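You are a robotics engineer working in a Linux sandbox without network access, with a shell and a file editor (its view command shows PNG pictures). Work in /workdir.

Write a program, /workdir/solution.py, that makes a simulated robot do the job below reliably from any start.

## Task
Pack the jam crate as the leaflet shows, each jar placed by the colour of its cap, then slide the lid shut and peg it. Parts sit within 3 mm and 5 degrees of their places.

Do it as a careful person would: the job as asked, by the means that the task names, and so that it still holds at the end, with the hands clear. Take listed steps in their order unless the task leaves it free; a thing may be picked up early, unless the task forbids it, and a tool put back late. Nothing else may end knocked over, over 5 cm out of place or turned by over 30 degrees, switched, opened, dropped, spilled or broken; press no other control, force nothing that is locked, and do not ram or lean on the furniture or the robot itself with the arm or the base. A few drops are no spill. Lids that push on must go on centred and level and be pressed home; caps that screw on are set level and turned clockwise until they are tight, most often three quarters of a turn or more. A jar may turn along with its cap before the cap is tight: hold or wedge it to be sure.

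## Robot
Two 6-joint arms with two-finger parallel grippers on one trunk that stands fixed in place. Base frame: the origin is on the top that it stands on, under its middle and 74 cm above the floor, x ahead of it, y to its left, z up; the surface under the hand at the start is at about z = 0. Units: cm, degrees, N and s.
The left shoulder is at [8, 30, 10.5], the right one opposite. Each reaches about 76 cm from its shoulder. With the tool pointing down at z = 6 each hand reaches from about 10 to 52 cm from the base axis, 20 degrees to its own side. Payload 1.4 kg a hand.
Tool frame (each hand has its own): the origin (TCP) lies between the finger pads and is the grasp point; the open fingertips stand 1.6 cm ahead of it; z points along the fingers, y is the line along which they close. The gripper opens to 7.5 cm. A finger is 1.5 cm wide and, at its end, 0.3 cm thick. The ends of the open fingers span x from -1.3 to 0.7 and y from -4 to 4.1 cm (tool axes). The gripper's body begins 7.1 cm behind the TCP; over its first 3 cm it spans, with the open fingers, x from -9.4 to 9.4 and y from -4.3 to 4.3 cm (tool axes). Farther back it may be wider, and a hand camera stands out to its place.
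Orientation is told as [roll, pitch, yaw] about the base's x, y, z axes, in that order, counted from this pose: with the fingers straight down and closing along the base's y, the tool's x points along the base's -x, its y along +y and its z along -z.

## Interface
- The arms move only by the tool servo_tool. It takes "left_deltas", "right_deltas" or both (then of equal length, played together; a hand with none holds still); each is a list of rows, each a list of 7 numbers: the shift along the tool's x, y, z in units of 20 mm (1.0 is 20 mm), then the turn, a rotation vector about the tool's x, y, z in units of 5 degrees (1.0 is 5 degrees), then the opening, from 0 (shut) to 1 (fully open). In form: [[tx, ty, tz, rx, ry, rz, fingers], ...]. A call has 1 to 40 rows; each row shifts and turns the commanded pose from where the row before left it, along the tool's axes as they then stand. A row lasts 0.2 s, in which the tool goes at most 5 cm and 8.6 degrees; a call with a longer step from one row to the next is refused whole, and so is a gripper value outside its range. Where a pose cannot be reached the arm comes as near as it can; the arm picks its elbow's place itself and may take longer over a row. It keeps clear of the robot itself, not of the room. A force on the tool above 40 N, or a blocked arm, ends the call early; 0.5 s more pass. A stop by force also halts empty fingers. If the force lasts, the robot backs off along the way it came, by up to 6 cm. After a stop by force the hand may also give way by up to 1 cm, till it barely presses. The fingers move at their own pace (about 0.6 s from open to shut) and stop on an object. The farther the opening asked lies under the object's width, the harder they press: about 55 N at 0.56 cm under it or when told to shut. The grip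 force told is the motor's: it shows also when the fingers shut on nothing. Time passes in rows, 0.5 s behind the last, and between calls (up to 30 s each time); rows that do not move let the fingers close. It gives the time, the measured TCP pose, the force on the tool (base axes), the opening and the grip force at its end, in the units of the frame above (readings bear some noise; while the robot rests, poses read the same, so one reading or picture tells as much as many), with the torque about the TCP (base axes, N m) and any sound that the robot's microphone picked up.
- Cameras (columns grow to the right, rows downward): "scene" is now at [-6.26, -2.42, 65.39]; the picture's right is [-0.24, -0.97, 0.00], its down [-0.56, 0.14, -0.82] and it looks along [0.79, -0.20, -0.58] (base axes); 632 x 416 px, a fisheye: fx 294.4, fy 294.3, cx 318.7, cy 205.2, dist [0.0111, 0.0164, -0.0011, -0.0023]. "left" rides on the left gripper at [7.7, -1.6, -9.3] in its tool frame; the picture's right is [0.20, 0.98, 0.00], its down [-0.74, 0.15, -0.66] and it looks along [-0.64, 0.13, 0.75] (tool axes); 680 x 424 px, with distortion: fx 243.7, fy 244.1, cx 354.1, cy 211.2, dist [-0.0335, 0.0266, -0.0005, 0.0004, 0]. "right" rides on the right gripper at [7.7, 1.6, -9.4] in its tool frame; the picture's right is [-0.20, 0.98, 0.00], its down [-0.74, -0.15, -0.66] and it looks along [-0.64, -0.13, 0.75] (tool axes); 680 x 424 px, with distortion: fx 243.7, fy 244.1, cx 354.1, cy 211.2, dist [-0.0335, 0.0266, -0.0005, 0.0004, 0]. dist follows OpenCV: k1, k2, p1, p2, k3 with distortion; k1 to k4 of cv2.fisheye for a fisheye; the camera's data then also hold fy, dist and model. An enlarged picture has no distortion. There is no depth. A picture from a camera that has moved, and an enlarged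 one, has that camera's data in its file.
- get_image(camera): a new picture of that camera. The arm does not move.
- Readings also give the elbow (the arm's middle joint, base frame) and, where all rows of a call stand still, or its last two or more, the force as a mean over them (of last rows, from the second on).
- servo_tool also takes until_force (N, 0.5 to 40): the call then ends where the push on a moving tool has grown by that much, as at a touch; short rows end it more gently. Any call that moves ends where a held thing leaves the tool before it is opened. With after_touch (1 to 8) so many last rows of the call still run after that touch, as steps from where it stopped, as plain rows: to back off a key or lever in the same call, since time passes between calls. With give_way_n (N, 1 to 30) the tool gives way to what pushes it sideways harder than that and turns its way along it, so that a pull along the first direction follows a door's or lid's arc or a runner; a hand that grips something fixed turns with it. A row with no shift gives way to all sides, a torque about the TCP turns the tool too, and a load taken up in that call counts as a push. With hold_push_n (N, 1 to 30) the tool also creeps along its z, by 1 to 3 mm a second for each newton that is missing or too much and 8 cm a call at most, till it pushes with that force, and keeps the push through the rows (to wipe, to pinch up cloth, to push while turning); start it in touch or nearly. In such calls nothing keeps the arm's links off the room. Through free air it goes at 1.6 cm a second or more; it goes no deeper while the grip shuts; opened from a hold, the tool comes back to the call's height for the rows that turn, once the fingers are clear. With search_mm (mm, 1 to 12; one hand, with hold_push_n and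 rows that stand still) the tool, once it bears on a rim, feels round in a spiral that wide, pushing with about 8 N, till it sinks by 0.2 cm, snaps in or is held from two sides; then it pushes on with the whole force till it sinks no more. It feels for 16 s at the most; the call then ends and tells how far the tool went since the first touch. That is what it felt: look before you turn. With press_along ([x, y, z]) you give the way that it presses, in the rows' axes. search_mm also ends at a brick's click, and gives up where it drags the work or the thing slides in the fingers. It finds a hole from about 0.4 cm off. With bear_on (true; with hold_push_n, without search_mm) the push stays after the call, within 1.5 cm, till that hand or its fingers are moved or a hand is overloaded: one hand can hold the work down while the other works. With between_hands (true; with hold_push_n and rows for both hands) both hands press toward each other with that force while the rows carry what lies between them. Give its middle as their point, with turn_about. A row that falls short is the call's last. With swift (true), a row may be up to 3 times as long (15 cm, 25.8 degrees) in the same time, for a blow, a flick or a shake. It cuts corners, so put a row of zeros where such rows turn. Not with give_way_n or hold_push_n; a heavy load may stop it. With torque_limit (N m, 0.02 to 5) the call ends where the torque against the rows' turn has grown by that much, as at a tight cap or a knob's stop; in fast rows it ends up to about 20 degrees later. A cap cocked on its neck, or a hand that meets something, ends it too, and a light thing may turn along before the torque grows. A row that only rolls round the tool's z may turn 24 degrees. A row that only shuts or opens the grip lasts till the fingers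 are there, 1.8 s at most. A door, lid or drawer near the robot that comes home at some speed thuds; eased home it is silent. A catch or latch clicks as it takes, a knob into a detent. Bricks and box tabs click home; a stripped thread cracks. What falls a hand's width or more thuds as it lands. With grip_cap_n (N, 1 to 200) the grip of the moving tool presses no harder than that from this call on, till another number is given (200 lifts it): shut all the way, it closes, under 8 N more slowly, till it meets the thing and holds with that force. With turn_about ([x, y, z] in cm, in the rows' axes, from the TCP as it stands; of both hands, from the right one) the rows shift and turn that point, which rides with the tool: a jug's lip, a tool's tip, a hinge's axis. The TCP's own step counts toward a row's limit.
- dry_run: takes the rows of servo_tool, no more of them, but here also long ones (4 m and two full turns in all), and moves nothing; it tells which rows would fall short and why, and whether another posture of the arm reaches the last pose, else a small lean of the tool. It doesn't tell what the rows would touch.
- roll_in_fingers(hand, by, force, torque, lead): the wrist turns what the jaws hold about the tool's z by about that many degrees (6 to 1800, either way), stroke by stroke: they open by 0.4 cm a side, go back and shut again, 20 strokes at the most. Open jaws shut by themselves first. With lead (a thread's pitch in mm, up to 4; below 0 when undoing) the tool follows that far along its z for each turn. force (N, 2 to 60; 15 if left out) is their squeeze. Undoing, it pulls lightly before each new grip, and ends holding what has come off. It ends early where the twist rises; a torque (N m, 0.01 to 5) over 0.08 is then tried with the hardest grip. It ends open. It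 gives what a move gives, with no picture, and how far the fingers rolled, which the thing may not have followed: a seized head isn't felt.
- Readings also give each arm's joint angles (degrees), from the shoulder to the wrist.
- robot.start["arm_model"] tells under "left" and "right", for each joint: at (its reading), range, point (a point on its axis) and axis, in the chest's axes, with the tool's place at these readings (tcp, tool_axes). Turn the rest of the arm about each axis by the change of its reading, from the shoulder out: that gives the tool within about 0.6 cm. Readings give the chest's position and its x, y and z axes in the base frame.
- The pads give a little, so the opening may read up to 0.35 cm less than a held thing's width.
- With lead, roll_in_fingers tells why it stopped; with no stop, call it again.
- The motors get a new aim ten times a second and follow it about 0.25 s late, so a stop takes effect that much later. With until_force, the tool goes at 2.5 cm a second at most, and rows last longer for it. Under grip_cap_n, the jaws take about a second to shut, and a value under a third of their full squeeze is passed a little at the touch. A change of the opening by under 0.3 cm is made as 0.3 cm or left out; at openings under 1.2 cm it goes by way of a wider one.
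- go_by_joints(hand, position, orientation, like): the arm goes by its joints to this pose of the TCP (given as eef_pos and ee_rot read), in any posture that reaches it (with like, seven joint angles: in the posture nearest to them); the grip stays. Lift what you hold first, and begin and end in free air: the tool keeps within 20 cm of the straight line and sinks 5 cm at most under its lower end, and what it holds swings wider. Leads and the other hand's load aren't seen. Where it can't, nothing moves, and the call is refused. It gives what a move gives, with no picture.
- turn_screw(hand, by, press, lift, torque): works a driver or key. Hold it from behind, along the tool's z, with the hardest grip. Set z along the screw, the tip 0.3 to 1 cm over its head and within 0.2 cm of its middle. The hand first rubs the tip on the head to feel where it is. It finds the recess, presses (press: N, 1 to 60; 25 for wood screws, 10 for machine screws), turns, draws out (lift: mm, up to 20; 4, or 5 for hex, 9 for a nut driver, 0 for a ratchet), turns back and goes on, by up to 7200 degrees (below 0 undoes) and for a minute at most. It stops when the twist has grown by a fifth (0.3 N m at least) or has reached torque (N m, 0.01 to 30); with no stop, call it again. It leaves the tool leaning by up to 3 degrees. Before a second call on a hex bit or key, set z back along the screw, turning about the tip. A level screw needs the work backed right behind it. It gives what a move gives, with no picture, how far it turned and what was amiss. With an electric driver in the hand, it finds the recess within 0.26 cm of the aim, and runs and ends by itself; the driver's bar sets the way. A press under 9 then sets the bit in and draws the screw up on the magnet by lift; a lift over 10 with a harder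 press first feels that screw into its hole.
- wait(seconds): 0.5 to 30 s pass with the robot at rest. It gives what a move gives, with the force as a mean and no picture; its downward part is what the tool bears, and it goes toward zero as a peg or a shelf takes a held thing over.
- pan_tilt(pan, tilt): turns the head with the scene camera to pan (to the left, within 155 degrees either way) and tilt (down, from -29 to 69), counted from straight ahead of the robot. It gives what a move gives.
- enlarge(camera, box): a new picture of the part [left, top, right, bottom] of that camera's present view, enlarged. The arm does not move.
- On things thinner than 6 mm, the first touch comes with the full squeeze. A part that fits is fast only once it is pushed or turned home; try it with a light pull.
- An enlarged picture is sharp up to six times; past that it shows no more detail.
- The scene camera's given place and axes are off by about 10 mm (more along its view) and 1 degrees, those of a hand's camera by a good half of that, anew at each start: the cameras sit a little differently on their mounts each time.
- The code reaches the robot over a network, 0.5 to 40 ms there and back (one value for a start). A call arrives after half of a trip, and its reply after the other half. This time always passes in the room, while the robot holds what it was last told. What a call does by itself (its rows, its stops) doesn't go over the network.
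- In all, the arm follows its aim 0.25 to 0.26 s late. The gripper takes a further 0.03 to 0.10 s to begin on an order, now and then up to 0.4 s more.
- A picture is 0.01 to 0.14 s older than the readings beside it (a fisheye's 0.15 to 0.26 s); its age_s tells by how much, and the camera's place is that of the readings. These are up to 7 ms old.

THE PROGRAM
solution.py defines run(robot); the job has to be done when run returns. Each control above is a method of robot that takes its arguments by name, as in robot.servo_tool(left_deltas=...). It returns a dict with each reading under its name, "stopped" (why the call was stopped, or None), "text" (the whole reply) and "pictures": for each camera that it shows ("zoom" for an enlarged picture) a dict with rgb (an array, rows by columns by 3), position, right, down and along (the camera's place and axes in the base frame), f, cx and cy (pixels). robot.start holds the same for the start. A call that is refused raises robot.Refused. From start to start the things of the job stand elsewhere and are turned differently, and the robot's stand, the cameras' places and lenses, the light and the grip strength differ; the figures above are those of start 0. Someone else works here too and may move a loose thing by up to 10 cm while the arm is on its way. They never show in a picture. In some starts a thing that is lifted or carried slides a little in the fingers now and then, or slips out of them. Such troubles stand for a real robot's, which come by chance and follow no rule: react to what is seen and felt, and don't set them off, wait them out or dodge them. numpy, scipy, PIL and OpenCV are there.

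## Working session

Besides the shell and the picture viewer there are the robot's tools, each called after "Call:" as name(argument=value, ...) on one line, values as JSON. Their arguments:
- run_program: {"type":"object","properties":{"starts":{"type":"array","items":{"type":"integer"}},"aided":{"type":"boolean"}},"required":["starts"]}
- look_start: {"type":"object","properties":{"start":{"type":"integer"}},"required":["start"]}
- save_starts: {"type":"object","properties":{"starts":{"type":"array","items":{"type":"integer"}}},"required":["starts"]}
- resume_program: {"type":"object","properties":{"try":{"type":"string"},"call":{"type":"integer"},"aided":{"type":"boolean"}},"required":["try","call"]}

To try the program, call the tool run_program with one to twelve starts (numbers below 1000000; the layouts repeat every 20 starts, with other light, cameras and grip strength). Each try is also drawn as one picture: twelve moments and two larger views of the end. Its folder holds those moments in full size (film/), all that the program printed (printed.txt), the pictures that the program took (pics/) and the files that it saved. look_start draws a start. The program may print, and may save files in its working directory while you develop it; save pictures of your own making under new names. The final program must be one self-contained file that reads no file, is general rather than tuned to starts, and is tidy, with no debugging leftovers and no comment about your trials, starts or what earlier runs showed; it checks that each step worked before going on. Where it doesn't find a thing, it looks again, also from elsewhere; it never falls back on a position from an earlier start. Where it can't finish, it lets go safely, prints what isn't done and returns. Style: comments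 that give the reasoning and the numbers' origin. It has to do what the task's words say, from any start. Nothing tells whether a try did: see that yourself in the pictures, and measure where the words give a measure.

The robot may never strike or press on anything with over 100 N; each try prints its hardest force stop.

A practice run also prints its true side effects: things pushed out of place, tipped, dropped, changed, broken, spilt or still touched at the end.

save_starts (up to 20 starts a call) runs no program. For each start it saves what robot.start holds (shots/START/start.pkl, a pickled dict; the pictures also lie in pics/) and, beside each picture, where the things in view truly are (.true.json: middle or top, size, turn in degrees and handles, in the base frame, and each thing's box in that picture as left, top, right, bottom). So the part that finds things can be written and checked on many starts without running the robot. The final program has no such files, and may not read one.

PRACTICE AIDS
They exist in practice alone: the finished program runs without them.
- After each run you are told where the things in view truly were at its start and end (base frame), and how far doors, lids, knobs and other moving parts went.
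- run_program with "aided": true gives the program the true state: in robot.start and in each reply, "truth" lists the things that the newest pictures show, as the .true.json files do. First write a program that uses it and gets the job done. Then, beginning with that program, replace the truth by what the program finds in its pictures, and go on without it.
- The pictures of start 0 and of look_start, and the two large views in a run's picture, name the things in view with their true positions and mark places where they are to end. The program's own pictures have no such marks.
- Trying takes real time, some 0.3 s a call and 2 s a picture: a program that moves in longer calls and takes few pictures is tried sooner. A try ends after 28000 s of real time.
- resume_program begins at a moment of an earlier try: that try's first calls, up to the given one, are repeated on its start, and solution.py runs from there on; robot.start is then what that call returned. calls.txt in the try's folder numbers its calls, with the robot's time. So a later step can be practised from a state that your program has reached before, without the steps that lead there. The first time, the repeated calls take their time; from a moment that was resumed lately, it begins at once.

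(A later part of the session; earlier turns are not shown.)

View /workdir/m.png

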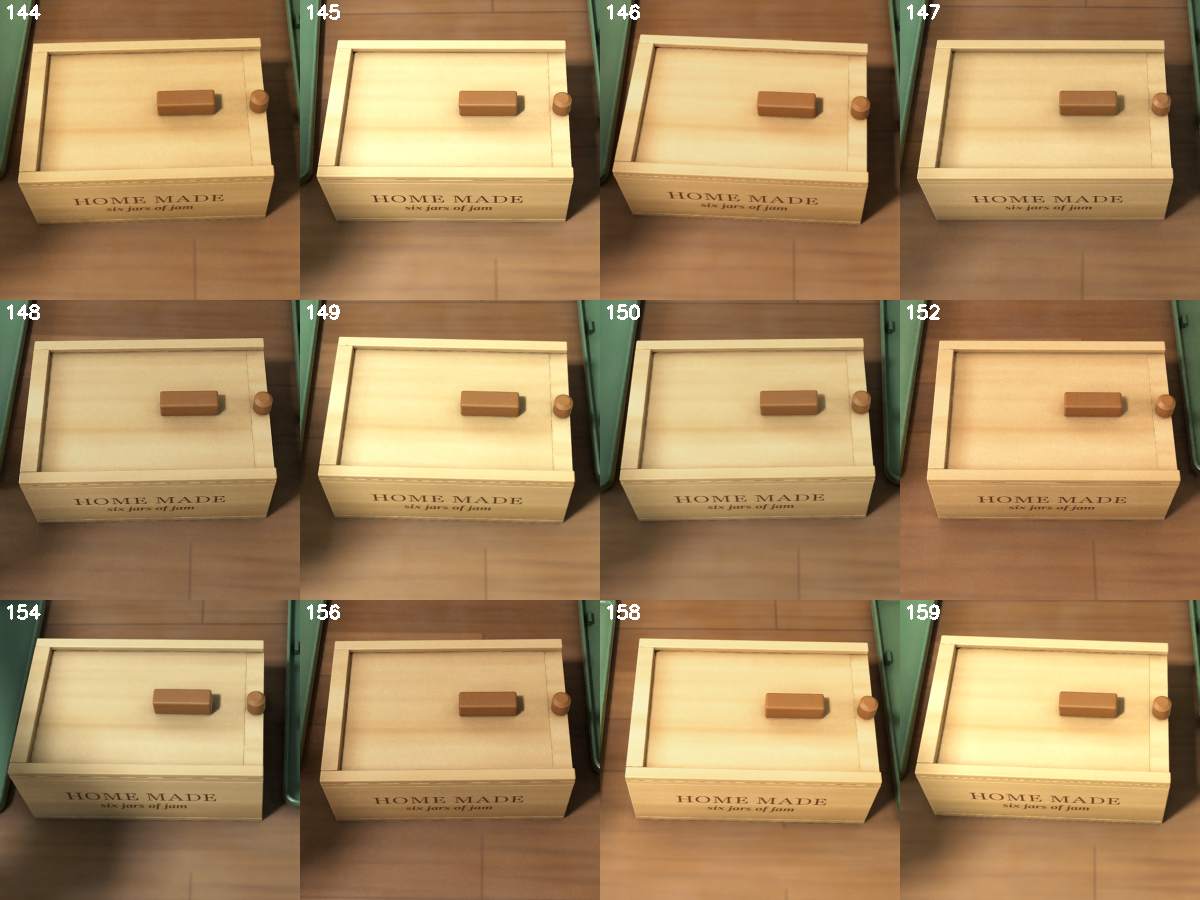

